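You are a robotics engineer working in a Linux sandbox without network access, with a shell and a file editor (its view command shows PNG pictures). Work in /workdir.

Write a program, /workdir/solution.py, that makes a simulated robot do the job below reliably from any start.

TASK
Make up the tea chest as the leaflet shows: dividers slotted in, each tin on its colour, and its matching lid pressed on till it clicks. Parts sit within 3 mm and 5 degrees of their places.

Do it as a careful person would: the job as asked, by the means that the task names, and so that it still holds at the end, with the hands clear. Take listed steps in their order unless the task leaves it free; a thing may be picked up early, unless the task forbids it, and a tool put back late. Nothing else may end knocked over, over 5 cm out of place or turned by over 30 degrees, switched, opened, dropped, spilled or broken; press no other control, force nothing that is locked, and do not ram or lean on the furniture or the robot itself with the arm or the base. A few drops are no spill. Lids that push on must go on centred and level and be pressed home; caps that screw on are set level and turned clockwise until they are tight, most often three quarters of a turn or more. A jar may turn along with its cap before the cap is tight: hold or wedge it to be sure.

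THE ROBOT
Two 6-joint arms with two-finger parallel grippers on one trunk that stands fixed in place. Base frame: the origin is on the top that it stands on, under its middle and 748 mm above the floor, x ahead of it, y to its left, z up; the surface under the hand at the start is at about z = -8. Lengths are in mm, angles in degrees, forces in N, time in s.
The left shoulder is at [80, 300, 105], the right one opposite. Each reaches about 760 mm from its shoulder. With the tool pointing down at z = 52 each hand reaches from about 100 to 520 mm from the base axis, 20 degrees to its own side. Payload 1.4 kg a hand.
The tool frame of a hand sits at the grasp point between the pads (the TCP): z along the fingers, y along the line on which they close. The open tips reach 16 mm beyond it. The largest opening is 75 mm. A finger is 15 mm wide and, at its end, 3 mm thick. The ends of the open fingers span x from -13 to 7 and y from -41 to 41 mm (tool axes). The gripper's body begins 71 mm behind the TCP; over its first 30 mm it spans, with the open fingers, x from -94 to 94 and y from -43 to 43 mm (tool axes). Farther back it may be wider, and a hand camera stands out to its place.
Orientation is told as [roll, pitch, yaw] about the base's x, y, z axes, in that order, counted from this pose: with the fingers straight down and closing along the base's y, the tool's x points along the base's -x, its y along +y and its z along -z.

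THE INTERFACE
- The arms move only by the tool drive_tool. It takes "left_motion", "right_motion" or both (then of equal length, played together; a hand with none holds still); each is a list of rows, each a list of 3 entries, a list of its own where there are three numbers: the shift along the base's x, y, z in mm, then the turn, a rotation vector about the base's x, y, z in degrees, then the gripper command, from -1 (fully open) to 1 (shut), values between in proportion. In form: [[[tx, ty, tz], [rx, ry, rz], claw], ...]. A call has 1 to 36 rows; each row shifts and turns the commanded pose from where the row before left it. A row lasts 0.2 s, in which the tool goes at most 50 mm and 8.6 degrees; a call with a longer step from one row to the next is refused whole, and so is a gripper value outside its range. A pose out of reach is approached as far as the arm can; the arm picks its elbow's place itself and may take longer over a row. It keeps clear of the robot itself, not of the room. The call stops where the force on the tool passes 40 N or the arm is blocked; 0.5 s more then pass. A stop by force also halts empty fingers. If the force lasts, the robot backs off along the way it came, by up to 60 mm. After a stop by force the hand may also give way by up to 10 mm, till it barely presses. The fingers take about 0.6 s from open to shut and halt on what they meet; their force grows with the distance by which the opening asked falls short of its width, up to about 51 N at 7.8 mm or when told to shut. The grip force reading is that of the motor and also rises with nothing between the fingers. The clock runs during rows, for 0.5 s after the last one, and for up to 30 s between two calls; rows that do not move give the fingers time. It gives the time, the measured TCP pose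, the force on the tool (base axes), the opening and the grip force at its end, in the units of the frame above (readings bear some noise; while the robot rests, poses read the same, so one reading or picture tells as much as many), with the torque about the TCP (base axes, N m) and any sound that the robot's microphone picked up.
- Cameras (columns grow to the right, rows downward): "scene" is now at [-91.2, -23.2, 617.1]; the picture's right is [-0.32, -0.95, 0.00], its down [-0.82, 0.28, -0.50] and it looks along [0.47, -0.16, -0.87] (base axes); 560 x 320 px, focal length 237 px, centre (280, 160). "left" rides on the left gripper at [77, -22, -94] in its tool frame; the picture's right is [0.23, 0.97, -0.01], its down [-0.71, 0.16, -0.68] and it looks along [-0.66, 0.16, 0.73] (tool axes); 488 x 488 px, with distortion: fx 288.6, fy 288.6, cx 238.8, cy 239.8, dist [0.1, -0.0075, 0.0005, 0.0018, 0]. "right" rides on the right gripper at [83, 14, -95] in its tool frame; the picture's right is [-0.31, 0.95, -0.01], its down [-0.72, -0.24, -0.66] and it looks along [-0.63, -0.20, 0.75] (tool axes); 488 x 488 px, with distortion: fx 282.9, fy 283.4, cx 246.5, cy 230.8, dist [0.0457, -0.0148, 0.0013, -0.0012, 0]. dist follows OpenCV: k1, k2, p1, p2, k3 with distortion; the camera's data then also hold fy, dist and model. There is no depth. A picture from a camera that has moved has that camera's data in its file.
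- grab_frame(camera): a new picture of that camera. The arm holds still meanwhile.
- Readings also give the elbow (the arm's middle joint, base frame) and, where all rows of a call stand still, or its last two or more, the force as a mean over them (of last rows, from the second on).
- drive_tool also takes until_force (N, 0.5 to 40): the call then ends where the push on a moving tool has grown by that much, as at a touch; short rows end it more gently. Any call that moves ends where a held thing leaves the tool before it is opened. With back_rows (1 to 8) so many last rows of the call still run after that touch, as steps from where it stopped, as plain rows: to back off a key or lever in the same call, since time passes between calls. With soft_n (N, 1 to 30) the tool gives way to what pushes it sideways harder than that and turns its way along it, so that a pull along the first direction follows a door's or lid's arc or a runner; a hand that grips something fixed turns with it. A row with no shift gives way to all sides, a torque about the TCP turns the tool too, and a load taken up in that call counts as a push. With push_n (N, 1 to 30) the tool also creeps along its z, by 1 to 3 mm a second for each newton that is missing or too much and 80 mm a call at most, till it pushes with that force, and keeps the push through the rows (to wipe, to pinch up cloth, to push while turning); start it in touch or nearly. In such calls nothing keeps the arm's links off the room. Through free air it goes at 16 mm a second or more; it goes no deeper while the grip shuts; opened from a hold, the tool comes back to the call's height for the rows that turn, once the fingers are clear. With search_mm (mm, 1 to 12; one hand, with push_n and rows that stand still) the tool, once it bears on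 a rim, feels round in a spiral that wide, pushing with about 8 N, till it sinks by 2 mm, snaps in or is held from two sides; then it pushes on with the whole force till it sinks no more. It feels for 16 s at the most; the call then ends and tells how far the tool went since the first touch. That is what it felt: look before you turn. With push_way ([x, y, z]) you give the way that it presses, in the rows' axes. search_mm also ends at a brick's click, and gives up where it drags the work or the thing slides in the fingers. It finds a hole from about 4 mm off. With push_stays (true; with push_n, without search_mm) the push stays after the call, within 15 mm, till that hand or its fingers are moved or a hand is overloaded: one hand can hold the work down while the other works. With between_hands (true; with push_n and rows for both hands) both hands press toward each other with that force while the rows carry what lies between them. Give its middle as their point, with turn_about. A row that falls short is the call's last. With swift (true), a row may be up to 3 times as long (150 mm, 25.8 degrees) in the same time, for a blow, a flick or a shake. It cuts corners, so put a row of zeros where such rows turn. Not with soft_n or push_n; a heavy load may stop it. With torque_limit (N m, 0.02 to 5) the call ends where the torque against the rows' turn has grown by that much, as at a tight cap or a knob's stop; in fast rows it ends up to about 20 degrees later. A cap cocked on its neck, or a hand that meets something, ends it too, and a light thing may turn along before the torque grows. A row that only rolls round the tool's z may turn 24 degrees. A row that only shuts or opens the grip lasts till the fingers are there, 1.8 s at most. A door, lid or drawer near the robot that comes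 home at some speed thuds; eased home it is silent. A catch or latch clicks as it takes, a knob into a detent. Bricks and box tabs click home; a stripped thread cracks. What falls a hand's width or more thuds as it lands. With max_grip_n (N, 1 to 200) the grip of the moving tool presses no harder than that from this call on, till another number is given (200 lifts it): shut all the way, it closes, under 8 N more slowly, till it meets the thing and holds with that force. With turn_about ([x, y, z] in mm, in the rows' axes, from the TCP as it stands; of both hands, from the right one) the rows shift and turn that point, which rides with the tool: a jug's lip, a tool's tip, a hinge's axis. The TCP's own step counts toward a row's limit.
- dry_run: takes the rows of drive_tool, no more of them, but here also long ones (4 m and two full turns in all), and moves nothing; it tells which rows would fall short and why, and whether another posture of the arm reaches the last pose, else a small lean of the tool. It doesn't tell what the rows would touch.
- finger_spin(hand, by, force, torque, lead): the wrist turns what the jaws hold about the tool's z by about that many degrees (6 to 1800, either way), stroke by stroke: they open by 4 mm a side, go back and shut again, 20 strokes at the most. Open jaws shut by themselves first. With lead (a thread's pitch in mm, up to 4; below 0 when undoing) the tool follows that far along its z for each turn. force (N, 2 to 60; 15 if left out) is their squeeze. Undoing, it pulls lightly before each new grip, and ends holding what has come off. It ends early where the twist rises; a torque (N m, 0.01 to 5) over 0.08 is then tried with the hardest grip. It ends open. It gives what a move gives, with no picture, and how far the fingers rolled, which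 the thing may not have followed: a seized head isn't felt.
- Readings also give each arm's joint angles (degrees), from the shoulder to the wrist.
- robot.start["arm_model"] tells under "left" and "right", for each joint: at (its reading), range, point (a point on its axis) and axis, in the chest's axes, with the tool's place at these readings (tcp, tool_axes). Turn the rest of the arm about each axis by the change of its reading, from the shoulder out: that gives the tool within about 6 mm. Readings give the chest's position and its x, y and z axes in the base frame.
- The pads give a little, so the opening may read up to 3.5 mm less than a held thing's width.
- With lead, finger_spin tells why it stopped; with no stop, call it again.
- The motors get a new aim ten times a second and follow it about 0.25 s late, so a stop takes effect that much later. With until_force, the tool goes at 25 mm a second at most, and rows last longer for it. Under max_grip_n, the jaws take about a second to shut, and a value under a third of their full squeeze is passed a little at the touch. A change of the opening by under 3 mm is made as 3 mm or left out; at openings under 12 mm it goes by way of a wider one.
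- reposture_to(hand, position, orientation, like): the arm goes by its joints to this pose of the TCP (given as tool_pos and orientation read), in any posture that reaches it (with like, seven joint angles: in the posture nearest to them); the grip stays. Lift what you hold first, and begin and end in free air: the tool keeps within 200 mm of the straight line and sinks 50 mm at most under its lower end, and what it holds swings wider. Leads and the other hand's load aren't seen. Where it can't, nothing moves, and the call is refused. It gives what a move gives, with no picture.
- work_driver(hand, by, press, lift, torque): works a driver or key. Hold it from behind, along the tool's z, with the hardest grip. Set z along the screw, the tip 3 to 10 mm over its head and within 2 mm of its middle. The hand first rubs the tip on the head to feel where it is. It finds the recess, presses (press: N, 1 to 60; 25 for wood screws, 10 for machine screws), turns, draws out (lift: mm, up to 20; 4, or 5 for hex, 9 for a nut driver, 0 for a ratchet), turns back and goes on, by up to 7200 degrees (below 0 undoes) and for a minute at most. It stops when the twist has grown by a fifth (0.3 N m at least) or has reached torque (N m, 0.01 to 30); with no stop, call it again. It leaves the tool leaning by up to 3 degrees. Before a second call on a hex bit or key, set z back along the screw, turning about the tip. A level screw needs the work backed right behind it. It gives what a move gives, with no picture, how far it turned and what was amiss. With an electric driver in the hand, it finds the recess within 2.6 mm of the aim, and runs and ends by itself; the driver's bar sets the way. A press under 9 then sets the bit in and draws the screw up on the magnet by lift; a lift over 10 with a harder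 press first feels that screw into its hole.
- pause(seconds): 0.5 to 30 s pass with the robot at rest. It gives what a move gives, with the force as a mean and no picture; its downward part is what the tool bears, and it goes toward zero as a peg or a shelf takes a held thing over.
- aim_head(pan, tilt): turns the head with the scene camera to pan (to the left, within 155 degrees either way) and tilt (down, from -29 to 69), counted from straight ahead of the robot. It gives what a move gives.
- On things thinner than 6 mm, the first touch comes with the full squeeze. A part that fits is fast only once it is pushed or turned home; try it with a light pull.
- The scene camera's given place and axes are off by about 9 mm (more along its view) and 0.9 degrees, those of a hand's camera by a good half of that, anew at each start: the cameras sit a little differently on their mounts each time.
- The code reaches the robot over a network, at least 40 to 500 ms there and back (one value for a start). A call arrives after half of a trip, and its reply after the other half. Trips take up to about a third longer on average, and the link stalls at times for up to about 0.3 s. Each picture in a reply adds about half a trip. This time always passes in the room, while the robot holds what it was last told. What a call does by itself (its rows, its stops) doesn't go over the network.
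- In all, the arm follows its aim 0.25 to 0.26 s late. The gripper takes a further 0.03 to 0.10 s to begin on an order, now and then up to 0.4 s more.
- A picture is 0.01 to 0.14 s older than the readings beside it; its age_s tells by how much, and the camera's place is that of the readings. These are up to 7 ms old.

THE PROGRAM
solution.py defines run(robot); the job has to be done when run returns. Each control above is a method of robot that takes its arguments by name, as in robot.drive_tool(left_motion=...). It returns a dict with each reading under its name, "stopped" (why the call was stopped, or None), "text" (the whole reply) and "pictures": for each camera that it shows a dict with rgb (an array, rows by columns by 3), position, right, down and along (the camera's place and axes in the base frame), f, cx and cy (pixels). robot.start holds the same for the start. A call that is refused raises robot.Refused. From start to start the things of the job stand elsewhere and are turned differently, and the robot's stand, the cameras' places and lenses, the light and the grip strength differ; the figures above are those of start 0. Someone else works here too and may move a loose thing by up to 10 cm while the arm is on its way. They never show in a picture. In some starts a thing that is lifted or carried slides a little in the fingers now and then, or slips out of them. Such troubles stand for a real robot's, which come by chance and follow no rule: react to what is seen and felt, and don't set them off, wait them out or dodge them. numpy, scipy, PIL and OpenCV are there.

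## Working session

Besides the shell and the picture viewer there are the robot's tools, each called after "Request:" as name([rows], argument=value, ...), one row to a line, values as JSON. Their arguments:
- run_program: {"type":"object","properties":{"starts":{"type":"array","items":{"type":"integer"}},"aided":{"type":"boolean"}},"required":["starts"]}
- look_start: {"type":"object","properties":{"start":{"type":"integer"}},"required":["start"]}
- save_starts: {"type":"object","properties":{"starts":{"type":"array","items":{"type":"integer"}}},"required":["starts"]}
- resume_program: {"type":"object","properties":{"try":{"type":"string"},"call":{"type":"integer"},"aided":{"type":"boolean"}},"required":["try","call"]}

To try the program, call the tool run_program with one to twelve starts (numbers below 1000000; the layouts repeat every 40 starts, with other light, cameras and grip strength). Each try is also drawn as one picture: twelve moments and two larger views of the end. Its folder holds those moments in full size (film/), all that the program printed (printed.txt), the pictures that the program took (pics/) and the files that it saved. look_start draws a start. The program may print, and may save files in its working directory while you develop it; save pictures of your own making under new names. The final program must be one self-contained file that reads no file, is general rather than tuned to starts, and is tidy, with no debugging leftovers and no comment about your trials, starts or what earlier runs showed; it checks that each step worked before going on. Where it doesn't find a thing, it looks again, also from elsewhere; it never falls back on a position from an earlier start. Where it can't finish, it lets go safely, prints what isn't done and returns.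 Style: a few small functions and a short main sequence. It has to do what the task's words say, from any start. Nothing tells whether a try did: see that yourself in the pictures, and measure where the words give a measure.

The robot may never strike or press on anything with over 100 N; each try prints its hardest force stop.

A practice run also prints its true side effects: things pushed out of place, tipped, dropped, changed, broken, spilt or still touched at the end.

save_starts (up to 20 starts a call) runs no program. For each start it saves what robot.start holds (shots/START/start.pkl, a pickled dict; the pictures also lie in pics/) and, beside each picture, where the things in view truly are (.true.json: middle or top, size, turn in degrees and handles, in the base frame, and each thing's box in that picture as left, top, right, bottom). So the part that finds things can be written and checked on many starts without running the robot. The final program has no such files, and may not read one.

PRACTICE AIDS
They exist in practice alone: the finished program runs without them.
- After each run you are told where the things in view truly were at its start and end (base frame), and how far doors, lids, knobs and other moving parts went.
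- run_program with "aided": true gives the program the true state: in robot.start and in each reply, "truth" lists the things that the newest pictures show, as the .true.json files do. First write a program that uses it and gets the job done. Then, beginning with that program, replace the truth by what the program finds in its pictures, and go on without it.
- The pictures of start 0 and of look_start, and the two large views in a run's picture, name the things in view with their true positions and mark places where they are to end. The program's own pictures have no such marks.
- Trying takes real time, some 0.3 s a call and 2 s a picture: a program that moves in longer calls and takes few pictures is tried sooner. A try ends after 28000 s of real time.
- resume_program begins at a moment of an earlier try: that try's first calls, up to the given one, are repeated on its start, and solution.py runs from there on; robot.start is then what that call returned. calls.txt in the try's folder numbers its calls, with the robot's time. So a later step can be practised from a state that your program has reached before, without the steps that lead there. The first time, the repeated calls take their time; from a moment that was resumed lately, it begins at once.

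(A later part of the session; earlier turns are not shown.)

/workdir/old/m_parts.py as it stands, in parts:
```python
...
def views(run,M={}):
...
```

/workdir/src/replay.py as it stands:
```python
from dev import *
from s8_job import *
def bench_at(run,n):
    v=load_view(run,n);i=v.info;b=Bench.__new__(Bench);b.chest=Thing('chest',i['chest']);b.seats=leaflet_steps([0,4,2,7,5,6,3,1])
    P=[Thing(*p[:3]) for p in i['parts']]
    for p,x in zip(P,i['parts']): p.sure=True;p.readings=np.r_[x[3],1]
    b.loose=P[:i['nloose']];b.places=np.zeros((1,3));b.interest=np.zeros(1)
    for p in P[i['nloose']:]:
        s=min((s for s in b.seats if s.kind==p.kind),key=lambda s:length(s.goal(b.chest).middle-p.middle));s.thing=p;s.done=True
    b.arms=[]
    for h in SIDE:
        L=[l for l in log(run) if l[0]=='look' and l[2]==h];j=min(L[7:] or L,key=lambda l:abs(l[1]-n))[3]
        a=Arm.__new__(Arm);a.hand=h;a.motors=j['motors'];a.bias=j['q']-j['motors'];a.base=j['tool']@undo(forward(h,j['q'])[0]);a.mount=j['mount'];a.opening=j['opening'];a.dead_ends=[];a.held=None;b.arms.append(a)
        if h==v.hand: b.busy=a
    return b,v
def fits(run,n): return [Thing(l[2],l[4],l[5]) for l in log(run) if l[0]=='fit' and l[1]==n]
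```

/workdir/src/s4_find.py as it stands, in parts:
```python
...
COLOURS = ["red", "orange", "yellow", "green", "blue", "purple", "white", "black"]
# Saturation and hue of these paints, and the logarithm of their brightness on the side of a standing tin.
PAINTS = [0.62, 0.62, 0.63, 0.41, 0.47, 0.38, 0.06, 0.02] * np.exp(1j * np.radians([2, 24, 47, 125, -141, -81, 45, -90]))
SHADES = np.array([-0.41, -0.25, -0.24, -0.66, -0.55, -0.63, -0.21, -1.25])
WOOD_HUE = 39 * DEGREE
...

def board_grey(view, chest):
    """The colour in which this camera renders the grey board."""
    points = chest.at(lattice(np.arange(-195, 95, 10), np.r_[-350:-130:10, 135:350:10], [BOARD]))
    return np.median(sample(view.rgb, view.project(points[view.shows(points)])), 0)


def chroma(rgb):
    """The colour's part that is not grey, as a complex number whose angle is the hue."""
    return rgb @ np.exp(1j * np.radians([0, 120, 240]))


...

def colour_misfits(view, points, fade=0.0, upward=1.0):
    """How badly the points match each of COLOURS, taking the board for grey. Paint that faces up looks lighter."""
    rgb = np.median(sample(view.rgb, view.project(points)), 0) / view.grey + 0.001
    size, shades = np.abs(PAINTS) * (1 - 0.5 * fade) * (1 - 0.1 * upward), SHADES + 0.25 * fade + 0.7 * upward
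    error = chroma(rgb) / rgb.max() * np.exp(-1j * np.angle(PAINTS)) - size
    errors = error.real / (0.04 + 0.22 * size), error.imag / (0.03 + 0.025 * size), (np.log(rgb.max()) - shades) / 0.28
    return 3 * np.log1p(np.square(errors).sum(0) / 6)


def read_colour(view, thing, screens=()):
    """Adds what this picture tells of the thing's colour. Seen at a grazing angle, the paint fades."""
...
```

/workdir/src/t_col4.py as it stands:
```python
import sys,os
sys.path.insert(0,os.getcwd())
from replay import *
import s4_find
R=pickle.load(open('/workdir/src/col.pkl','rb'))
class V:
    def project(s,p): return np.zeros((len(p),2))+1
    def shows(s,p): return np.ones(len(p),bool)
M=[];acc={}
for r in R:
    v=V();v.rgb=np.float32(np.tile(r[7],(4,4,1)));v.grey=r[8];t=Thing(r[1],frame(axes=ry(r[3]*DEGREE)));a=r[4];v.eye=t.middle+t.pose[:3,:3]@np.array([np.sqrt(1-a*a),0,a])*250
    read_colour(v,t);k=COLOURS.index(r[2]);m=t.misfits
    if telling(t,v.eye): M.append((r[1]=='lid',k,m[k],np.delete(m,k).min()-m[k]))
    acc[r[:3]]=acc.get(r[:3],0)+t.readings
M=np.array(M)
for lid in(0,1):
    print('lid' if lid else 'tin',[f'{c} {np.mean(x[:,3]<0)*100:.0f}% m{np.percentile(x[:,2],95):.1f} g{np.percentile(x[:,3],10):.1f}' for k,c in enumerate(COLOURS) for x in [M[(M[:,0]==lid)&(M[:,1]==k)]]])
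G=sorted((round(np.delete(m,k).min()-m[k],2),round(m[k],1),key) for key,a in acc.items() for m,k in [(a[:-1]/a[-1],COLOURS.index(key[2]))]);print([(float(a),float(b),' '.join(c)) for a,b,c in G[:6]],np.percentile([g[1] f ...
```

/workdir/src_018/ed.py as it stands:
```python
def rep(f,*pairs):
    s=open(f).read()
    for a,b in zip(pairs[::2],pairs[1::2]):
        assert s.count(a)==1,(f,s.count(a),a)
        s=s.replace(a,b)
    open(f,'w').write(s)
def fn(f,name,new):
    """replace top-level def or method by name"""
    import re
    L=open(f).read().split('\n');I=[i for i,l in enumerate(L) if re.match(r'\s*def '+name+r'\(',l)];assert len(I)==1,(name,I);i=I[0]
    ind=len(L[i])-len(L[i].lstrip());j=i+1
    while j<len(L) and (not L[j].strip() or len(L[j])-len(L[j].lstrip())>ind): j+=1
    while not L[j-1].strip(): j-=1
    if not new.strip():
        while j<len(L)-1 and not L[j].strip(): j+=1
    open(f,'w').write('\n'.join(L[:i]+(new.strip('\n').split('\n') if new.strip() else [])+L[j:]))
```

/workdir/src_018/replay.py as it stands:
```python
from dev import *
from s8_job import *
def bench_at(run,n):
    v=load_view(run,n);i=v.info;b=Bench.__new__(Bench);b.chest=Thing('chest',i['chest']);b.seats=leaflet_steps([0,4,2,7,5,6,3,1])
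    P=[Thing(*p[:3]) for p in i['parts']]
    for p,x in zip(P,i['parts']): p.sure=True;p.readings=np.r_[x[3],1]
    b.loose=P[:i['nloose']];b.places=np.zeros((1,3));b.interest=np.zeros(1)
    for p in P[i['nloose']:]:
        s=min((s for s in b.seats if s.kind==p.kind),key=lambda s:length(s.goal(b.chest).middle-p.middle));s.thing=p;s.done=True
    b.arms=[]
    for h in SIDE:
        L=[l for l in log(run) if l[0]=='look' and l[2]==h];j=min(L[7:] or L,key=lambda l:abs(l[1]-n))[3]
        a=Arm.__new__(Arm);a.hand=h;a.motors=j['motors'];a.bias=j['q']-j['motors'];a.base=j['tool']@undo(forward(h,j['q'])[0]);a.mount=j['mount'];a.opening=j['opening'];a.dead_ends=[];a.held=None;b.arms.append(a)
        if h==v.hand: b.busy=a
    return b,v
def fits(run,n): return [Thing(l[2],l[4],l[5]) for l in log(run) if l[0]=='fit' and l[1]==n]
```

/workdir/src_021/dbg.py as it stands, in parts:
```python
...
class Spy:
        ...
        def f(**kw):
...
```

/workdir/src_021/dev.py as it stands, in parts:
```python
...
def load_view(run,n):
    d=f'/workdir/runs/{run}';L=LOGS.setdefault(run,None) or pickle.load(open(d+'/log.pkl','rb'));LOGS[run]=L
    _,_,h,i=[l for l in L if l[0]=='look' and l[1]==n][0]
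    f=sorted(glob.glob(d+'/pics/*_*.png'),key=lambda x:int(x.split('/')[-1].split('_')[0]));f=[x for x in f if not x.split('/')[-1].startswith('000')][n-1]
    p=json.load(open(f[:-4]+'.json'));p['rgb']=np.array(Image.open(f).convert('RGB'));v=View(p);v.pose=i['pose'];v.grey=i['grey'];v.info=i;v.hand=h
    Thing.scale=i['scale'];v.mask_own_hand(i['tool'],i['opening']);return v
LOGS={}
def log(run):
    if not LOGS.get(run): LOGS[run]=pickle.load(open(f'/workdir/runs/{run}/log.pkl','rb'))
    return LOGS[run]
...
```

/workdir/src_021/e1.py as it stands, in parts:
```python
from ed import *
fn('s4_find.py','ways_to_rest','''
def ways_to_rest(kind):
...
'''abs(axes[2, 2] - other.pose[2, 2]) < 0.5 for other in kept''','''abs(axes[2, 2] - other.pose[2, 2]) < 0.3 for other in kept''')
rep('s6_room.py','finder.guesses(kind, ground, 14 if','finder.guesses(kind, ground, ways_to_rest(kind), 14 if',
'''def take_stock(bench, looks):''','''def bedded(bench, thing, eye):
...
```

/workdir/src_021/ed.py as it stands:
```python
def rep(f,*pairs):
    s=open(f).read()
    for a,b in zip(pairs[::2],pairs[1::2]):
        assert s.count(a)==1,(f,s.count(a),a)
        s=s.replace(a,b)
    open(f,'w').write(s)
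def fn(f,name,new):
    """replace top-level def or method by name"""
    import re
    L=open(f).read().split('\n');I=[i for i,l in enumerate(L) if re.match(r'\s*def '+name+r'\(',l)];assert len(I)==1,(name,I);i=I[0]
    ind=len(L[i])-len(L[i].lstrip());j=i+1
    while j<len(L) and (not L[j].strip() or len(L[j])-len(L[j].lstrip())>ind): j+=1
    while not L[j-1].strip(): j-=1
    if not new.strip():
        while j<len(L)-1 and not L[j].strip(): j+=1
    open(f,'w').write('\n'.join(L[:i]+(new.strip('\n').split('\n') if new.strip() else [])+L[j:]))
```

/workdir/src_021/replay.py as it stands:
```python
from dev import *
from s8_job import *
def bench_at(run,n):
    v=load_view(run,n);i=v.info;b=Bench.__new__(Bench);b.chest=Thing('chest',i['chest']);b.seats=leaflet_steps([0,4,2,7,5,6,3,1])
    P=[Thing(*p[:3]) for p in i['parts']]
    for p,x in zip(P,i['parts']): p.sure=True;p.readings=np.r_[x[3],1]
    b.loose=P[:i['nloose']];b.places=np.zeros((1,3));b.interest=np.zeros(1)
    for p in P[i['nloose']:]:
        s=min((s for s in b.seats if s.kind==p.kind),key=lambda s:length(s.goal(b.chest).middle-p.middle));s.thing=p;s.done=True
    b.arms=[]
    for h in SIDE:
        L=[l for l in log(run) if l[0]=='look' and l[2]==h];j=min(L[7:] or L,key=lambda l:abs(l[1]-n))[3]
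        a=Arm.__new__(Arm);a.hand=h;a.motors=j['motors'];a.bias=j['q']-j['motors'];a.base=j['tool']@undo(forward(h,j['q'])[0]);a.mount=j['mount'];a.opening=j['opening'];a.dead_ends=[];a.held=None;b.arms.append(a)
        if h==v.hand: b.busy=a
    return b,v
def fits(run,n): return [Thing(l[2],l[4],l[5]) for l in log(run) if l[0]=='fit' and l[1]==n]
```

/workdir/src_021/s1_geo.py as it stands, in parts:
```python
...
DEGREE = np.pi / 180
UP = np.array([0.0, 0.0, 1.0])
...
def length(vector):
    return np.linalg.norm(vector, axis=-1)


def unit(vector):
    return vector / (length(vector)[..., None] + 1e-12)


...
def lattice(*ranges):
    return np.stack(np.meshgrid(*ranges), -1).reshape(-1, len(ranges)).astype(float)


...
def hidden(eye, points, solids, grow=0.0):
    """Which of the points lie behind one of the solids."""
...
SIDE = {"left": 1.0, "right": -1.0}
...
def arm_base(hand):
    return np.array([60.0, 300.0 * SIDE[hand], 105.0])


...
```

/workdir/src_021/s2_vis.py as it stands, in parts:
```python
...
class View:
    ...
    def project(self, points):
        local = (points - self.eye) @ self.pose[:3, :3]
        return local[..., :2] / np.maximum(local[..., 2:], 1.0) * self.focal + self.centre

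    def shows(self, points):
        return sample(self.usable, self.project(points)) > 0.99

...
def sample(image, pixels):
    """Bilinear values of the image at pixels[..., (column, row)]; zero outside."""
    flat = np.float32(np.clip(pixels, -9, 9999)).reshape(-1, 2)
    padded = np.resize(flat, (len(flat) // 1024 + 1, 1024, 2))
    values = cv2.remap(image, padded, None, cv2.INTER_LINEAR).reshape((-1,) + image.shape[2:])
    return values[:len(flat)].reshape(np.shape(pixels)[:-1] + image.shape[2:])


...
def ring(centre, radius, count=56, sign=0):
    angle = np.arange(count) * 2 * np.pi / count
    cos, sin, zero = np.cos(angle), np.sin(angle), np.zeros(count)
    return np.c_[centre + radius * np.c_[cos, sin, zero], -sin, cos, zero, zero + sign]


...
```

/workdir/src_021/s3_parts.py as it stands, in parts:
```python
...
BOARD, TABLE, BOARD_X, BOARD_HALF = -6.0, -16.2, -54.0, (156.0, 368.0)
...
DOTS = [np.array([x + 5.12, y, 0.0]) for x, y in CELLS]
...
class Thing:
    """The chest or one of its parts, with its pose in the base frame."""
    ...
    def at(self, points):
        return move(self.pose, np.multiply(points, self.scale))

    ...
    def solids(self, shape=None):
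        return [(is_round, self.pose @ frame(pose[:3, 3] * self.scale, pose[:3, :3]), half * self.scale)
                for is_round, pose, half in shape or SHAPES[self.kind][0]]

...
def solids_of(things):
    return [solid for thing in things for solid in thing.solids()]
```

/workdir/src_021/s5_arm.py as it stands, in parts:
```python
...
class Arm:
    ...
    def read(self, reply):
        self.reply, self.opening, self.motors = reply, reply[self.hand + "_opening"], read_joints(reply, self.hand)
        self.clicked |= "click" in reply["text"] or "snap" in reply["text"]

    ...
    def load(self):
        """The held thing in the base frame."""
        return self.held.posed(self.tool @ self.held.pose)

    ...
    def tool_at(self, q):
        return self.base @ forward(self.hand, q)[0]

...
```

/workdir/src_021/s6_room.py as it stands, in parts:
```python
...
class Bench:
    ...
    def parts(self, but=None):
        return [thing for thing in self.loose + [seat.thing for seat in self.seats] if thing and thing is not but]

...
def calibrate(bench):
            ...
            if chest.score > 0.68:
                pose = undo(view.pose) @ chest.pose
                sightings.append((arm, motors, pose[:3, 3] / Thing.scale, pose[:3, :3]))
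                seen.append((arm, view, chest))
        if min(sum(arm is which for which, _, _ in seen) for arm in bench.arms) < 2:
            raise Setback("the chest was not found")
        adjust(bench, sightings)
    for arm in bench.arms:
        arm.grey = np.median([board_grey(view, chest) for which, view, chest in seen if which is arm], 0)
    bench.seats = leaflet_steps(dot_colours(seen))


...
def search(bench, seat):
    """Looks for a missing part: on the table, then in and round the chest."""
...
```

```bash
cd /workdir/src; export OMP_NUM_THREADS=1; python - <<'E'
from replay import *
R=pickle.load(open('col.pkl','rb'))
for key in [('017_start3','lid','black'),('017_start3','lid','white'),('017_start4','lid','white'),('021_start30','lid','orange'),('017_start3','lid','orange')]:
  print(key)
  for r in [r for r in R if r[:3]==key][:6]:
    x=r[7]/r[8];z=chroma(x)/x.max();print('  ',r[9],r[10],f'al{r[4]:.2f} size {abs(z):.2f} hue {np.angle(z)/DEGREE:.0f} br {np.log(x.max()):.2f}',r[7],r[8],r[11])
E
```

```text
('017_start3', 'lid', 'black')
   right 285 al0.96 size 0.20 hue -135 br -0.66 [0.28 0.28 0.27] [0.71 0.64 0.52] [-0.27 -0.04 -0.96]
   right 302 al0.78 size 0.18 hue -133 br -0.08 [0.52 0.51 0.49] [0.71 0.64 0.52] [ 0.22 -0.58 -0.78]
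('017_start3', 'lid', 'white')
   right 17 al0.98 size 0.23 hue -136 br 0.64 [1. 1. 1.] [0.71 0.64 0.52] [ 0.05  0.21 -0.98]
   left 50 al0.80 size 0.01 hue -131 br 0.59 [0.93 0.93 0.89] [0.52 0.52 0.49] [ 0.13 -0.58 -0.8 ]
   right 325 al0.87 size 0.23 hue -136 br 0.64 [1. 1. 1.] [0.71 0.64 0.52] [ 0.49  0.   -0.87]
('017_start4', 'lid', 'white')
   right 18 al0.85 size 0.10 hue -82 br 0.50 [1. 1. 1.] [0.63 0.69 0.61] [ 0.52 -0.01 -0.85]
   right 23 al0.99 size 0.07 hue -57 br 0.44 [0.99 1.   0.94] [0.63 0.69 0.61] [ 0.13 -0.07 -0.99]
   right 26 al0.69 size 0.10 hue -82 br 0.50 [1. 1. 1.] [0.63 0.69 0.61] [ 0.14 -0.71 -0.69]
   right 196 al0.42 size 0.10 hue -82 br 0.50 [1. 1. 1.] [0.63 0.69 0.61] [ 0.77 -0.47 -0.42]
   right 215 al0.72 size 0.10 hue -82 br 0.50 [1. 1. 1.] [0.63 0.69 0.61] [ 0.5  -0.48 -0.72]
   right 216 al0.95 size 0.05 hue -73 br 0.43 [0.96 0.99 0.93] [0.63 0.69 0.61] [ 0.02 -0.32 -0.95]
('021_start30', 'lid', 'orange')
   right 18 al0.93 size 0.51 hue 21 br 0.59 [0.91 0.58 0.35] [0.51 0.51 0.47] [ 0.34  0.1  -0.93]
   left 24 al0.82 size 0.24 hue 54 br 0.31 [1.   0.9  0.67] [0.73 0.68 0.66] [ 0.44 -0.36 -0.82]
   left 28 al0.69 size 0.32 hue 55 br 0.31 [1.  0.9 0.6] [0.73 0.68 0.66] [ 0.51 -0.49 -0.71]
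   left 30 al0.74 size 0.33 hue 56 br 0.31 [1.   0.91 0.59] [0.73 0.68 0.66] [ 0.54 -0.38 -0.75]
   left 33 al0.90 size 0.11 hue 93 br 0.38 [1.   1.   0.84] [0.73 0.68 0.66] [ 0.16 -0.4  -0.9 ]
   left 69 al0.75 size 0.26 hue 54 br 0.31 [1.   0.9  0.65] [0.73 0.68 0.66] [ 0.25 -0.6  -0.76]
('017_start3', 'lid', 'orange')
   right 18 al0.96 size 0.45 hue 27 br 0.35 [1.   0.65 0.36] [0.71 0.64 0.52] [ 0.23  0.17 -0.96]
   right 281 al0.49 size 0.35 hue 42 br 0.35 [1.   0.8  0.45] [0.71 0.64 0.52] [ 0.37 -0.79 -0.5 ]
   right 282 al0.40 size 0.34 hue 45 br 0.34 [1.   0.82 0.46] [0.71 0.64 0.52] [ 0.38 -0.83 -0.4 ]
   right 285 al0.99 size 0.36 hue 30 br 0.35 [1.   0.72 0.44] [0.71 0.64 0.52] [ 0.07 -0.08 -0.99]
   right 286 al0.52 size 0.36 hue 40 br 0.34 [1.   0.78 0.44] [0.71 0.64 0.52] [ 0.39 -0.76 -0.53]
   right 344 al0.80 size 0.11 hue 43 br 0.34 [1.   0.88 0.65] [0.71 0.64 0.52] [ 0.39 -0.47 -0.79]
```

```bash
cd /workdir/src; export OMP_NUM_THREADS=1; python - <<'E'
from replay import *
for run,hand in(('017_start3','right'),('021_start30','left')):
  print(run);k=0
  for l in log(run):
    if l[0]=='look' and l[2]==hand and (l[1]<17 or l[1]%23==0):
        b,v=bench_at(run,l[1]);P=b.chest.at(lattice(np.arange(-195, 95, 10), np.r_[-350:-130:10, 135:350:10], [BOARD]));s=v.shows(P);h=hidden(v.eye,P+UP,solids_of([b.chest]+b.parts()))
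        if (s&~h).sum()>5:
            a=np.median(sample(v.rgb,v.project(P[s])),0);c=np.median(sample(v.rgb,v.project(P[s&~h])),0);print(l[1],s.sum(),(s&~h).sum(),a,c,(c/c[1]).round(2))
E
```

```text
017_start3
9 297 297 [0.76 0.77 0.76] [0.76 0.77 0.76] [0.98 1.   0.98]
10 592 508 [0.57 0.56 0.51] [0.63 0.61 0.57] [1.02 1.   0.92]
11 441 369 [0.51 0.49 0.44] [0.54 0.52 0.49] [1.03 1.   0.94]
12 471 414 [0.57 0.51 0.48] [0.61 0.55 0.52] [1.09 1.   0.94]
13 139 121 [0.62 0.49 0.46] [0.76 0.6  0.54] [1.25 1.   0.9 ]
14 222 220 [0.78 0.78 0.75] [0.78 0.78 0.75] [1.01 1.   0.97]
15 229 198 [0.79 0.8  0.78] [0.85 0.86 0.84] [0.98 1.   0.98]
16 498 498 [0.59 0.58 0.56] [0.59 0.58 0.56] [1.01 1.   0.96]
23 276 236 [0.75 0.74 0.72] [0.76 0.74 0.73] [1.02 1.   0.98]
69 43 15 [0.95 0.65 0.59] [0.96 0.96 0.95] [0.99 1.   0.98]
92 39 22 [0.79 0.54 0.54] [0.75 0.72 0.7 ] [1.05 1.   0.98]
115 70 8 [0.29 0.24 0.23] [0.65 0.66 0.65] [0.98 1.   0.98]
184 195 76 [0.65 0.43 0.33] [0.71 0.72 0.7 ] [0.99 1.   0.98]
207 120 75 [0.77 0.73 0.72] [0.79 0.81 0.79] [0.98 1.   0.98]
253 212 168 [0.67 0.68 0.67] [0.7  0.71 0.7 ] [0.98 1.   0.98]
276 401 179 [0.53 0.46 0.38] [0.75 0.77 0.75] [0.98 1.   0.97]
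299 91 52 [0.65 0.65 0.63] [0.7  0.71 0.7 ] [0.98 1.   0.98]
322 96 91 [0.81 0.83 0.81] [0.81 0.83 0.81] [0.98 1.   0.98]
021_start30
2 470 452 [0.69 0.65 0.64] [0.7  0.66 0.64] [1.06 1.   0.98]
3 462 405 [0.71 0.66 0.65] [0.73 0.68 0.67] [1.06 1.   0.98]
4 250 241 [0.71 0.71 0.68] [0.72 0.71 0.69] [1.   1.   0.97]
5 261 241 [0.67 0.63 0.63] [0.7  0.67 0.67] [1.03 1.   1.  ]
6 338 312 [0.82 0.79 0.78] [0.83 0.8  0.79] [1.04 1.   0.98]
7 450 447 [0.88 0.85 0.84] [0.88 0.85 0.84] [1.04 1.   0.99]
8 136 109 [0.68 0.65 0.6 ] [0.69 0.68 0.67] [1.02 1.   0.99]
23 468 382 [0.75 0.72 0.72] [0.79 0.77 0.77] [1.03 1.   1.  ]
46 57 44 [0.77 0.74 0.71] [0.77 0.74 0.73] [1.04 1.   0.99]
69 547 495 [0.82 0.8  0.79] [0.82 0.8  0.8 ] [1.03 1.   1.  ]
92 232 113 [0.81 0.69 0.53] [0.88 0.85 0.85] [1.03 1.   1.  ]
115 448 408 [0.82 0.79 0.79] [0.83 0.8  0.8 ] [1.03 1.   1.  ]
138 61 34 [0.72 0.69 0.7 ] [0.79 0.77 0.78] [1.03 1.   1.01]
161 330 200 [0.61 0.56 0.52] [0.75 0.73 0.74] [1.03 1.   1.01]
184 240 112 [0.49 0.39 0.32] [0.71 0.69 0.69] [1.03 1.   1.  ]
207 299 264 [0.8  0.77 0.77] [0.81 0.78 0.79] [1.03 1.   1.01]
230 394 344 [0.79 0.77 0.76] [0.8  0.78 0.77] [1.03 1.   0.99]
253 264 203 [0.89 0.86 0.86] [0.91 0.89 0.89] [1.02 1.   1.  ]
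276 204 164 [0.66 0.65 0.65] [0.69 0.67 0.68] [1.03 1.   1.02]
299 115 98 [0.78 0.75 0.73] [0.77 0.75 0.75] [1.03 1.   0.99]
322 19 6 [0.33 0.28 0.21] [0.74 0.72 0.73] [1.02 1.   1.01]
345 216 215 [0.79 0.77 0.78] [0.79 0.77 0.78] [1.02 1.   1.01]
368 551 519 [0.92 0.9  0.89] [0.92 0.9  0.9 ] [1.02 1.   1.  ]
391 479 479 [0.9  0.88 0.88] [0.9  0.88 0.88] [1.03 1.   1.  ]
414 127 127 [0.87 0.84 0.84] [0.87 0.84 0.84] [1.03 1.   1.  ]
437 302 288 [0.72 0.7  0.71] [0.72 0.71 0.71] [1.02 1.   1.01]
460 282 265 [0.75 0.73 0.74] [0.75 0.73 0.74] [1.02 1.   1.01]
```

```bash
cd /workdir/src; export OMP_NUM_THREADS=1; python - <<'E'
from ed import *
fn('s4_find.py','board_grey','''
def board_grey(sightings):
    """The colour in which a camera renders the grey board: the commonest tint round the chest in its views."""
    board = lattice(np.arange(-195, 95, 10), np.r_[-350:-130:10, 135:350:10], [BOARD])
    rgb = np.vstack([sample(view.rgb, view.project(chest.at(board)))[view.shows(chest.at(board))] for view, chest in sightings])
    rgb = rgb[np.abs(rgb.max(1) - 0.54) < 0.44]
    tints = chroma(rgb) / rgb.max(1)
    alike = np.abs(tints - tints[::5, None]) < 0.025
    return np.median(rgb[alike[alike.sum(1).argmax()]], 0)
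''')
fn('s4_find.py','colour_misfits','''
def colour_misfits(view, points, fade=0.0, upward=1.0):
    """How badly the points match each of COLOURS. Paint that faces up looks lighter; a clipped channel may be brighter."""
    seen = np.median(sample(view.rgb, view.project(points)), 0)
    rgb = (seen + (seen > 0.97) * lattice(*[np.arange(0, 0.5, 0.05)] * 3))[:, None] / view.grey + 0.001
    size, shades = np.abs(PAINTS) * (1 - 0.5 * fade) * (1 - 0.1 * upward), SHADES + 0.25 * fade + 0.7 * upward
    error = chroma(rgb) / rgb.max(2) * np.exp(-1j * np.angle(PAINTS)) - size
    errors = error.real / (0.04 + 0.22 * size), error.imag / (0.03 + 0.025 * size), (np.log(rgb.max(2)) - shades) / 0.28
    return 3 * np.log1p(np.square(errors).sum(0).min(0) / 6)
''')
rep('s6_room.py','arm.grey = np.median([board_grey(view, chest) for which, view, chest in seen if which is arm], 0)','arm.grey = board_grey([(view, chest) for which, view, chest in seen if which is arm])')
E
cat > t_grey.py <<'E'
from replay import *
R=pickle.load(open('col.pkl','rb'));G={};D=[]
for run in sorted({r[0] for r in R}):
    S=[];L=log(run)
    for l in [l for l in L if l[0]=='look'][:14]:
        v=load_view(run,l[1]);i=[x for x in L if x[0]=='look'][15][3];Thing.scale=i['scale'];f=[x for x in L if x[0]=='fit' and x[1]==l[1] and x[2]=='chest'][-1]
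        b,_=bench_at(run,17);a=b.arms[l[2]=='right'];v=load_view(run,l[1]);Thing.scale=i['scale'];v.pose=a.tool_at(l[3]['motors']+a.bias)@a.mount;a.grey=[x for x in L if x[0]=='look' and x[2]==l[2]][-1][3]['grey'];S.append((a,v,Thing('chest',f[4])))
    out=[]
    for h in SIDE:
        G[run,h]=g=board_grey([(v,c) for a,v,c in S if a.hand==h]);o=[a.grey for a,v,c in S if a.hand==h][0];out.append(np.r_[g/o/(g/o)[1],(g/o)[1]][[0,2,3]])
    m=np.zeros((8,8));n=np.zeros(8)
    for (a,v,c),(cell,dot) in itertools.product(S,enumerate(DOTS)):
        v.grey,p=G[run,a.hand],c.at(ring(dot,7.,12)[:,:3])
        if (v.shows(p)&~hidden(v.eye,p+UP,c.solids())).all(): m[cell]+=colour_misfits(v,p);n[cell]+=1
    k=linear_sum_assignment(m)[1];m=m/n[:,None];sw=min(m[i,k[j]]+m[j,k[i]]-m[i,k[i]]-m[j,k[j]] for i in range(8) for j in range(i))
    print(run,*out,'dots n',n.min(),'worst',m[range(8),k].max().round(1),'swap',sw.round(1));LOGS.clear()
pickle.dump(G,open('grey.pkl','wb'))
E
python t_grey.py; sed -i "s/v.grey=r\[8\];/v.grey=G[r[0],r[9]];/; s/^M=\[\];acc={}/M=[];acc={};G=pickle.load(open('grey.pkl','rb'))/" t_col4.py; python t_col4.py
```

```text
Traceback (most recent call last):
  File "/workdir/src/t_grey.py", line 6, in <module>
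    v=load_view(run,l[1]);i=[x for x in L if x[0]=='look'][15][3];Thing.scale=i['scale'];f=[x for x in L if x[0]=='fit' and x[1]==l[1] and x[2]=='chest'][-1]
                                                                                           ~~~~~~~~~~~~~~~~~~~~~~~~~~~~~~~~~~~~~~~~~~~~~~~~~~~~~~~~~~~~~~^^^^
IndexError: list index out of range
Traceback (most recent call last):
  File "/workdir/src/t_col4.py", line 9, in <module>
    M=[];acc={};G=pickle.load(open('grey.pkl','rb'))
                              ~~~~^^^^^^^^^^^^^^^^^
FileNotFoundError: [Errno 2] No such file or directory: 'grey.pkl'
```

```bash
cd /workdir/src; export OMP_NUM_THREADS=1; sed -i "s/;f=\[x for x in L if x\[0\]=='fit' and x\[1\]==l\[1\] and x\[2\]=='chest'\]\[-1\]//; s/Thing('chest',f\[4\])/b.chest/" t_grey.py; python t_grey.py; python t_col4.py
```

```text
017_start0 [0.99 1.01 1.  ] [0.99 1.01 0.99] dots n 8.0 worst 1.3 swap 7.2
017_start1 [0.99 1.01 1.04] [1.   1.   1.18] dots n 10.0 worst 2.3 swap 6.4
017_start2 [1.   1.03 1.05] [0.98 1.01 1.09] dots n 9.0 worst 2.1 swap 6.3
017_start3 [1.   1.01 1.24] [0.9  1.2  1.14] dots n 8.0 worst 1.4 swap 6.7
017_start4 [0.99 1.02 1.06] [0.97 1.04 1.04] dots n 10.0 worst 2.1 swap 5.5
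017_start5 [1.   1.01 1.06] [0.98 1.02 1.12] dots n 7.0 worst 1.7 swap 7.0
017_start6 [0.99 1.01 1.06] [0.95 1.01 1.12] dots n 9.0 worst 1.6 swap 6.7
017_start7 [1.   1.   1.14] [0.99 1.02 1.08] dots n 9.0 worst 2.4 swap 5.0
017_start8 [0.98 0.99 1.13] [1.   1.01 1.  ] dots n 9.0 worst 1.4 swap 6.9
017_start9 [0.96 1.02 1.31] [0.96 1.02 1.31] dots n 9.0 worst 2.1 swap 6.9
018_start10 [0.98 1.01 1.09] [0.98 1.02 1.11] dots n 7.0 worst 2.5 swap 6.0
018_start11 [0.99 1.01 1.04] [0.98 1.02 1.12] dots n 7.0 worst 1.5 swap 6.7
018_start12 [1.01 1.02 1.08] [0.99 1.02 1.08] dots n 10.0 worst 2.5 swap 3.9
018_start13 [0.97 1.07 1.13] [1.   1.02 1.13] dots n 10.0 worst 1.4 swap 7.5
018_start14 [0.99 1.01 1.06] [0.97 1.04 1.14] dots n 11.0 worst 2.3 swap 6.4
018_start15 [0.95 1.   1.14] [0.93 1.04 1.11] dots n 10.0 worst 1.6 swap 7.0
018_start16 [0.97 0.98 1.1 ] [0.97 0.99 1.03] dots n 9.0 worst 2.9 swap 5.9
018_start17 [0.99 1.01 1.09] [1.   1.04 1.08] dots n 7.0 worst 1.7 swap 6.6
018_start18 [1.   1.02 1.04] [0.94 1.05 1.2 ] dots n 9.0 worst 1.4 swap 6.8
018_start19 [0.99 1.03 1.07] [0.97 1.09 1.19] dots n 11.0 worst 1.9 swap 6.5
018_start20 [0.95 1.   1.12] [0.96 0.99 1.06] dots n 11.0 worst 1.9 swap 6.1
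018_start22 [0.99 1.01 1.03] [0.98 1.02 1.07] dots n 8.0 worst 2.7 swap 5.5
021_start21 [0.99 1.01 1.01] [0.97 0.99 1.05] dots n 10.0 worst 1.8 swap 6.4
021_start28 [0.99 1.05 1.07] [0.97 1.05 1.23] dots n 7.0 worst 2.5 swap 4.4
021_start29 [0.96 1.01 1.05] [0.96 1.   1.12] dots n 9.0 worst 2.2 swap 4.6
021_start30 [0.96 1.04 1.13] [0.98 1.03 1.13] dots n 9.0 worst 1.5 swap 6.8
021_start31 [1.02 1.03 1.03] [1.01 1.   1.01] dots n 9.0 worst 2.5 swap 5.7
tin ['red 1% m1.3 g2.4', 'orange 0% m1.5 g2.1', 'yellow 2% m1.6 g1.5', 'green 7% m7.6 g0.6', 'blue 1% m1.5 g3.3', 'purple 11% m6.4 g-0.9', 'white 21% m4.8 g-2.0', 'black 9% m7.9 g0.3']
lid ['red 0% m1.2 g3.4', 'orange 1% m1.1 g2.1', 'yellow 2% m1.2 g0.5', 'green 0% m1.9 g4.0', 'blue 0% m1.3 g4.5', 'purple 0% m1.7 g3.8', 'white 0% m0.9 g1.4', 'black 5% m3.8 g0.9']
[(-0.28, 2.8, '017_start9 tin white'), (0.19, 2.1, '017_start2 tin white'), (0.64, 1.7, '018_start10 tin white'), (1.05, 1.4, '018_start11 tin white'), (1.15, 2.2, '017_start2 lid black'), (1.17, 3.4, '018_start16 tin black')] [0.6 1.7 3.  3.6]
```

```bash
cd /workdir/src; export OMP_NUM_THREADS=1; python - <<'E'
from ed import *
rep('s4_find.py','[-0.41, -0.25, -0.24, -0.66, -0.55, -0.63, -0.21, -1.25]','[-0.5, -0.34, -0.33, -0.75, -0.64, -0.72, -0.32, -1.33]')
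E
python t_col4.py; python - <<'E'
from replay import *
R=pickle.load(open('col.pkl','rb'));G=pickle.load(open('grey.pkl','rb'))
for key in [('017_start9','tin','white'),('017_start2','tin','white'),('018_start16','tin','black'),('017_start2','lid','black')]:
  print(key)
  for r in [r for r in R if r[:3]==key][:7]:
    x=r[7]/G[r[0],r[9]];z=chroma(x)/x.max();print('  ',r[9],r[10],f'ln{r[3]:.0f} al{r[4]:.2f} size {abs(z):.2f} hue {np.angle(z)/DEGREE:.0f} br {np.log(x.max()):.2f}',r[7])
E
```

```text
tin ['red 1% m1.2 g2.5', 'orange 0% m1.5 g2.2', 'yellow 2% m1.5 g1.6', 'green 7% m7.6 g0.8', 'blue 0% m1.4 g3.5', 'purple 11% m6.4 g-0.8', 'white 21% m4.7 g-2.1', 'black 11% m7.9 g-0.2']
lid ['red 0% m1.2 g3.3', 'orange 1% m1.0 g2.2', 'yellow 1% m1.1 g0.7', 'green 0% m1.8 g3.9', 'blue 0% m1.2 g4.4', 'purple 0% m1.5 g3.8', 'white 0% m0.7 g1.6', 'black 8% m3.6 g0.3']
[(-0.33, 2.8, '017_start9 tin white'), (0.22, 2.0, '017_start2 tin white'), (0.7, 1.6, '018_start10 tin white'), (0.7, 2.3, '017_start2 lid black'), (0.83, 3.3, '018_start16 tin black'), (1.06, 2.6, '017_start2 tin black')] [0.6 1.6 2.9 3.5]
('017_start9', 'tin', 'white')
   right 19 ln1 al0.77 size 0.12 hue 32 br -0.20 [0.47 0.42 0.35]
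   right 57 ln0 al0.82 size 0.11 hue 34 br 0.12 [0.65 0.59 0.5 ]
   right 93 ln1 al0.94 size 0.09 hue 39 br -0.22 [0.46 0.43 0.36]
   right 99 ln1 al0.84 size 0.09 hue 36 br -0.21 [0.47 0.43 0.36]
   right 131 ln1 al0.97 size 0.09 hue 23 br -0.33 [0.41 0.37 0.32]
   left 144 ln1 al0.90 size 0.08 hue 35 br -0.09 [0.58 0.52 0.44]
   left 169 ln1 al0.83 size 0.08 hue 38 br -0.06 [0.59 0.54 0.46]
('017_start2', 'tin', 'white')
   left 63 ln0 al0.49 size 0.18 hue 28 br -0.26 [0.44 0.36 0.32]
   left 71 ln1 al0.74 size 0.15 hue 34 br -0.41 [0.38 0.32 0.29]
   left 119 ln1 al0.85 size 0.18 hue 29 br -0.27 [0.43 0.35 0.32]
('018_start16', 'tin', 'black')
   right 18 ln0 al0.74 size 0.11 hue 33 br -1.40 [0.14 0.13 0.1 ]
   left 22 ln0 al0.56 size 0.13 hue 37 br -1.58 [0.12 0.11 0.08]
   left 114 ln1 al0.88 size 0.06 hue 37 br -1.28 [0.16 0.15 0.12]
('017_start2', 'lid', 'black')
   right 22 ln0 al0.93 size 0.07 hue 8 br -0.47 [0.44 0.34 0.31]
   right 252 ln0 al0.85 size 0.07 hue -3 br -0.76 [0.33 0.25 0.23]
   left 255 ln1 al0.82 size 0.07 hue 12 br -0.07 [0.53 0.45 0.45]
```

```bash
cd /workdir/src; export OMP_NUM_THREADS=1; python - <<'E'
from ed import *
rep('s4_find.py','0.38, 0.06, 0.02] * np.exp(1j * np.radians([2, 24, 47, 125, -141, -81, 45, -90]))','0.38, 0.09, 0.03] * np.exp(1j * np.radians([2, 24, 47, 125, -141, -81, 37, 20]))',
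'''    errors = error.real / (0.04 + 0.22 * size), error.imag / (0.03 + 0.025 * size), (np.log(rgb.max(2)) - shades) / 0.28
''','''    errors = (error.real / (0.06 + 0.18 * size), error.imag / (0.033 + 0.02 * size),
              (np.log(rgb.max(2)) - shades) / (0.2 - 0.16 * SHADES))
''')
E
python t_col4.py; ../tools/ev.sh 021_31 186 206 "." | grep -v scan | cut -c1-90 | head -70
```

```text
tin ['red 1% m1.2 g2.5', 'orange 0% m1.4 g2.2', 'yellow 2% m1.5 g1.6', 'green 9% m7.3 g0.8', 'blue 1% m1.2 g2.9', 'purple 11% m6.2 g-0.8', 'white 16% m3.1 g-0.5', 'black 5% m4.1 g1.7']
lid ['red 0% m1.2 g3.3', 'orange 1% m1.0 g2.2', 'yellow 0% m1.1 g0.9', 'green 0% m1.6 g3.7', 'blue 0% m1.2 g4.2', 'purple 0% m1.4 g3.7', 'white 0% m0.6 g1.5', 'black 1% m1.7 g1.9']
[(0.79, 1.8, '017_start9 tin white'), (1.25, 0.7, '021_start28 lid white'), (1.4, 0.8, '018_start12 lid white'), (1.46, 1.4, '018_start11 tin red'), (1.54, 0.2, '021_start29 lid white'), (1.58, 2.0, '021_start21 tin blue')] [0.4  1.   2.28 3.2 ]
[p186] fit tin 0.70 [ 0.5 0.3 0.5 0 -0 0 ]
[p186] fit tin 0.71 [ 0.5 0.3 0.5 0 -0.1 0 ]
[p187] fit tin 0.64 [-0.4 0.2 -0.5 -0 0 -0 ]
[p187] fit tin 0.65 [-0.5 0.3 -0.6 0.2 0.3 -0 ]
[p187] fit chest 0.74 [ 0.1 0.3 0 0.1 -0.1 0.2]
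[p187] settle 3 [-0.5 -0.5 1.1 -0.2 0.1 0.2]
[p188] fit tin 0.63 [-0.5 0.3 -0.4 0 0 0 ]
[p188] fit tin 0.65 [-0.7 0.4 -0.5 0.2 0.4 0 ]
[p188] fit chest 0.72 [-0.2 -0.2 -0 0.1 -0 0.1]
[p188] settle 1 [ 0 0 1.1 -0 -0 0.2]
[p189] fit tin 0.64 [-0.4 0.3 -0.4 -0 0 0 ]
[p189] fit tin 0.65 [-0.6 0.3 -0.5 0.2 0.3 0 ]
[p189] fit chest 0.73 [-0.3 -0.4 -0.1 0.1 0 0.1]
[p189] settle 0 [-0.2 -0.1 1 -0 -0 0.2]
[p190] fit tin 0.61 [-0.3 0.5 -0.5 0 0 0 ]
[p190] fit tin 0.77 [-2.6 1.6 0.2 0.8 1.3 0 ]
[p190] fit chest 0.71 [ 0.3 -0.4 0.3 -0.1 -0.2 0.1]
[p190] settle 4 [ 0.3 -0.2 -0.1 0 -0 -0.3]
[p191] fit tin 0.61 [-0.6 0.6 -0.5 0 0 -0 ]
[p191] fit tin 0.77 [-2.8 1.7 0.1 0.9 1.4 -0 ]
[p191] fit chest 0.71 [ 0.3 -0.5 0.1 -0.2 -0.2 0.1]
[p191] settle 1 [-0.2 0.2 -0.5 0 0.2 -0.2]
[p191] over [ 0.2 -0.2 4 -0 -0.2 0.2]
[p191] sink 6.5 [ 0.3 -0.9 -2.9 0.4 0.6 -0.1] open 40.8
[p192] fit chest 0.71 [ 0 -1.3 0 -0.2 -0.2 -0 ]
[p192] fit tin 0.70 [ 1 -0.3 0.8 0 0 0 ]
[p192] fit tin 0.84 [-0.6 -0.1 1.1 -0.1 1.2 -0 ]
[p192] set_jaws 50.8 [ 0.2 0 0.1 -0 -0.1 0 ] open 50.8
[p192] set_jaws 75.0 [-0.2 -0.3 -0 0 -0 -0.1] open 73.7
[p193] fit chest 0.74 [-0.8 -1.6 0.3 0.1 0 -0 ]
[p193] fit tin 0.73 [ 2.5 -1.4 -0.6 0 0 0 ]
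[p193] fit tin 0.78 [ 0.7 -0.6 0.1 0.4 1.2 0 ]
[p193] INSPECT white tin [ 1.63 -1.46 -0 ] ln0.0 s0.73 
[p193] PLAN white tin white tin [350 107 45] ln0 s0.73 left tilt 6 x 0
[p193] set_jaws 75.0 [0 0 0 0 0 0] open 73.7
[p194] fit tin 0.77 [-1.4 0.6 -0 0.2 0.5 0 ]
[p195] fit tin 0.79 [-1.3 -0.8 0.8 0.1 0 -0.2]
[p195] set_jaws 53.2 [ 0.4 0.5 -0.1 -0 0.1 0.1] open 52.7
[p195] settle 1 [-0.8 -0.6 0.3 -0.2 0.2 -0 ]
[p195] settle 0 [-1 -0.1 -0.1 0 0.1 -0 ]
[p195] set_jaws 0.0 [-0.2 -0.2 0.2 -0.1 0 -0 ] open 40.5
[p196] fit tin 0.61 [ 1.5 -0.8 -0.1 -0 -0 0 ]
[p196] fit tin 0.78 [ 1.5 -0.9 0.9 -1.1 -1.7 0 ]
[p197] fit tin 0.62 [ 1.5 -0.8 -0.1 -0 -0 0 ]
[p197] fit tin 0.78 [ 1.5 -1 0.9 -1.1 -1.8 0 ]
[p197] fit chest 0.70 [-1.3 0 0.3 0.2 0.3 0.1]
[p197] settle 2 [-0.2 0.3 -0.2 0.1 -0.1 0.1]
[p198] fit tin 0.62 [ 1.4 -0.8 0.1 -0 -0 0 ]
[p198] fit tin 0.78 [ 1.4 -1 1 -1.1 -1.8 0 ]
[p198] fit chest 0.69 [-1.1 0.2 0.2 0.1 0.2 0.1]
[p198] settle 1 [-0.2 0.1 -0.4 -0.1 -0.1 0.1]
[p199] fit tin 0.70 [-0.7 0.3 1.5 -0 -0 0 ]
[p199] fit tin 0.80 [ 0.7 -0.5 1.1 -0.7 -1.1 0 ]
[p199] fit chest 0.68 [-0.7 -0.4 0.3 0 0.2 0.1]
[p199] settle 1 [-0.7 0.3 -1.2 0 -0 0.1]
[p200] fit tin 0.69 [-0.7 0.2 1.3 -0 -0 0 ]
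[p200] fit tin 0.78 [ 0.5 -0.4 1.1 -0.7 -1.1 0 ]
[p200] fit chest 0.67 [-0.4 -0.2 0.3 0.1 0.1 0 ]
[p200] settle 0 [-0.4 0.6 -1.1 0.1 -0 0.1]
[p200] over [ 0.4 -0.6 4.6 -0.1 0 -0.1]
[p200] sink 7.1 [-0.4 -0.9 -3.1 0.3 1.2 0.1] open 40.2
[p201] fit chest 0.67 [-0.3 0.3 0.1 0.1 0.1 0.1]
[p201] fit tin 0.73 [ 0.6 -0.3 1.8 -0 -0 -0 ]
[p201] fit tin 0.77 [ 1.4 -0.9 1.7 -0.7 -0.5 0 ]
[p201] settle 3 [-0 -0 -0.5 -0.3 -0.7 0 ]
[p201] sink 5.5 [-1.5 -1.5 -3.8 -0.3 1.2 0 ] open 40.2
[p202] fit chest 0.67 [-0.7 -0.2 0.2 0 0.1 0.1]
[p202] fit tin 0.70 [ 1.9 -0.6 1.6 -0 0 0 ]
[p202] fit tin 0.78 [ 0.6 -0.7 2.2 -0.5 1 0 ]
[p202] settle 3 [ 0.2 -0 -0.8 -0.7 -0.1 -0 ]
```

```bash
cd /workdir/src; export OMP_NUM_THREADS=1; cat score.py; cat > t_tin.py <<'E'
from replay import *
import sys,re
R=[]
for d in sorted(sum((glob.glob(f'../runs/{a}_start*') for a in sys.argv[1:]),[])):
    run=d.split('/')[-1];L=log(run);TR={l[2]:l[1] for l in L if l[0]=='truth'};LK={l[1]:l for l in L if l[0]=='look'};X=open(d+'/dbg.txt').read().split('\n')
    ch=[t for l in TR.values() for t in l if t['name']=='tea chest']
    if not ch: print({t['name'] for l in TR.values() for t in l});break
    for l in L:
        if l[0]=='inspect' and l[2].endswith('tin'):
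            n=l[1];name=l[2].split()[0]+' tea tin';k=n-1
            while LK[k-1][3]['held']: k-=1
            S=[int(re.search(r'p(\d+)\]',x)[1]) for x in X if '  sink' in x];S=[s for s in S if k<=s<n]
            if not S: continue
            i=LK[n][3];C=i['chest'];out=unit((i['tool'][:3,3]-arm_base(LK[n][2]))*[1,1,0]);cam=unit((i['pose'][:3,3]-LK[n-1][3]['tool'][:3,3])*[1,1,0]);cam=unit(LK[n-1][3]['tool'][:3,0]*[1,1,0])
            def tr(m):
                t=[t for t in TR[m] if t['name']==name];c=[t for t in TR[m] if t['name']=='tea chest']
                if not t or not c: return np.full(4,np.nan)
                e=np.array(t[0]['centre'])-c[0]['centre']-C[:3,:3]@l[3];return np.r_[e[:2],t[0]['centre'][2],t[0]['tilt']]
            R.append(dict(run=run,n=n,name=name,out=out,cam=cam,hover=tr(S[0]),down=tr(S[0]+1),last=tr(n-1),free=tr(n),est=C[:3,:3]@l[4],sinks=len(S),S=S,hand=LK[n][2]))
    LOGS.clear()
pickle.dump(R,open('tin.pkl','wb'))
R=[r for r in R if np.isfinite(r['free']+r['hover']+r['down']+r['last']).all() and length(r['free'][:2])<9];print(len(R),'sinks',np.bincount([r['sinks'] for r in R]))
for ax in('out','cam'):
  f=lambda r,e:np.array([e[:2]@r[ax][:2],e[:2]@np.cross(UP,r[ax])[:2]])
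  for name,g in [('hover',lambda r:r['hover']),('down-hover',lambda r:r['down']-r['hover']),('last',lambda r:r['last']),('free-last',lambda r:r['free']-r['last']),('free',lambda r:r['free']),('est',lambda r:r['est']),('est-free',lambda r:r['est'][:2]-r['free'][:2])]:
    A=np.array([f(r,g(r)) for r in R]);print(ax,f'{name:11}',A.mean(0),A.std(0))
for k in('hover','down','last','free'): print(k,'tilt',np.bincount([int(r[k][3]) for r in R])[:7],'z',np.mean([r[k][2]-r['free'][2] for r in R]).round(2),np.std([r[k][2]-r['free'][2] for r in R]).round(2))
E
python t_tin.py 018 021
```

```text
from dev import *
import sys,re,collections
CO=['red','blue','yellow','black','purple','white','green','orange']
for d in sorted(glob.glob(f'../runs/{sys.argv[1]}_start*'),key=lambda d:int(d.split('start')[1])):
    run=d.split('/')[-1];L=log(run);T={t['name']:t for l in L if l[0]=='truth' for t in l[1]};i=[l for l in L if l[0]=='look'][-1][3];txt=open(d+'/dbg.txt').read();s=''
    if 'tea chest' in T:
        C=frame(T['tea chest']['centre'],i['chest'][:3,:3]);E=[]
        for c,cell in zip(CO,CELLS):
            t=T.get(c+' tea tin');E.append(length(move(undo(C),t['centre'])[:2]-np.r_[cell]*i['scale']) if t else 99)
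        s=str(np.sort(E)[-3:].round(1))
    sb=collections.defaultdict(list)
    for n,m in re.findall(r'p(\d+)\] SETBACK (.*)',txt): sb[' '.join(m.split()[:5])].append(int(n))
    print(run[9:],s,'plans',txt.count('PLAN'),*[f'{k}{v}' for k,v in sb.items()]);LOGS.clear()
134 sinks [ 0 75 33 16 10]
out hover       [-0.35  0.13] [1.34 0.8 ]
out down-hover  [ 0.06 -0.04] [0.79 0.88]
out last        [-0.78  0.07] [1.4  0.81]
out free-last   [-0.71  0.03] [0.89 0.56]
out free        [-1.49  0.1 ] [1.32 0.89]
out est         [-1.45 -0.  ] [1.15 0.71]
out est-free    [ 0.04 -0.1 ] [0.77 0.57]
cam hover       [ 0.38 -0.11] [1.34 0.79]
cam down-hover  [0.13 0.03] [0.97 0.67]
cam last        [0.84 0.  ] [1.4  0.75]
cam free-last   [0.59 0.08] [0.9  0.67]
cam free        [1.43 0.08] [1.39 0.88]
cam est         [1.32 0.17] [1.25 0.77]
cam est-free    [-0.11  0.09] [0.73 0.61]
hover tilt [24 82 23  5] z 2.99 1.26
down tilt [17 68 42  6  1] z 0.4 0.49
last tilt [ 9 63 39 19  4] z 0.54 0.56
free tilt [134] z 0.0 0.0
```

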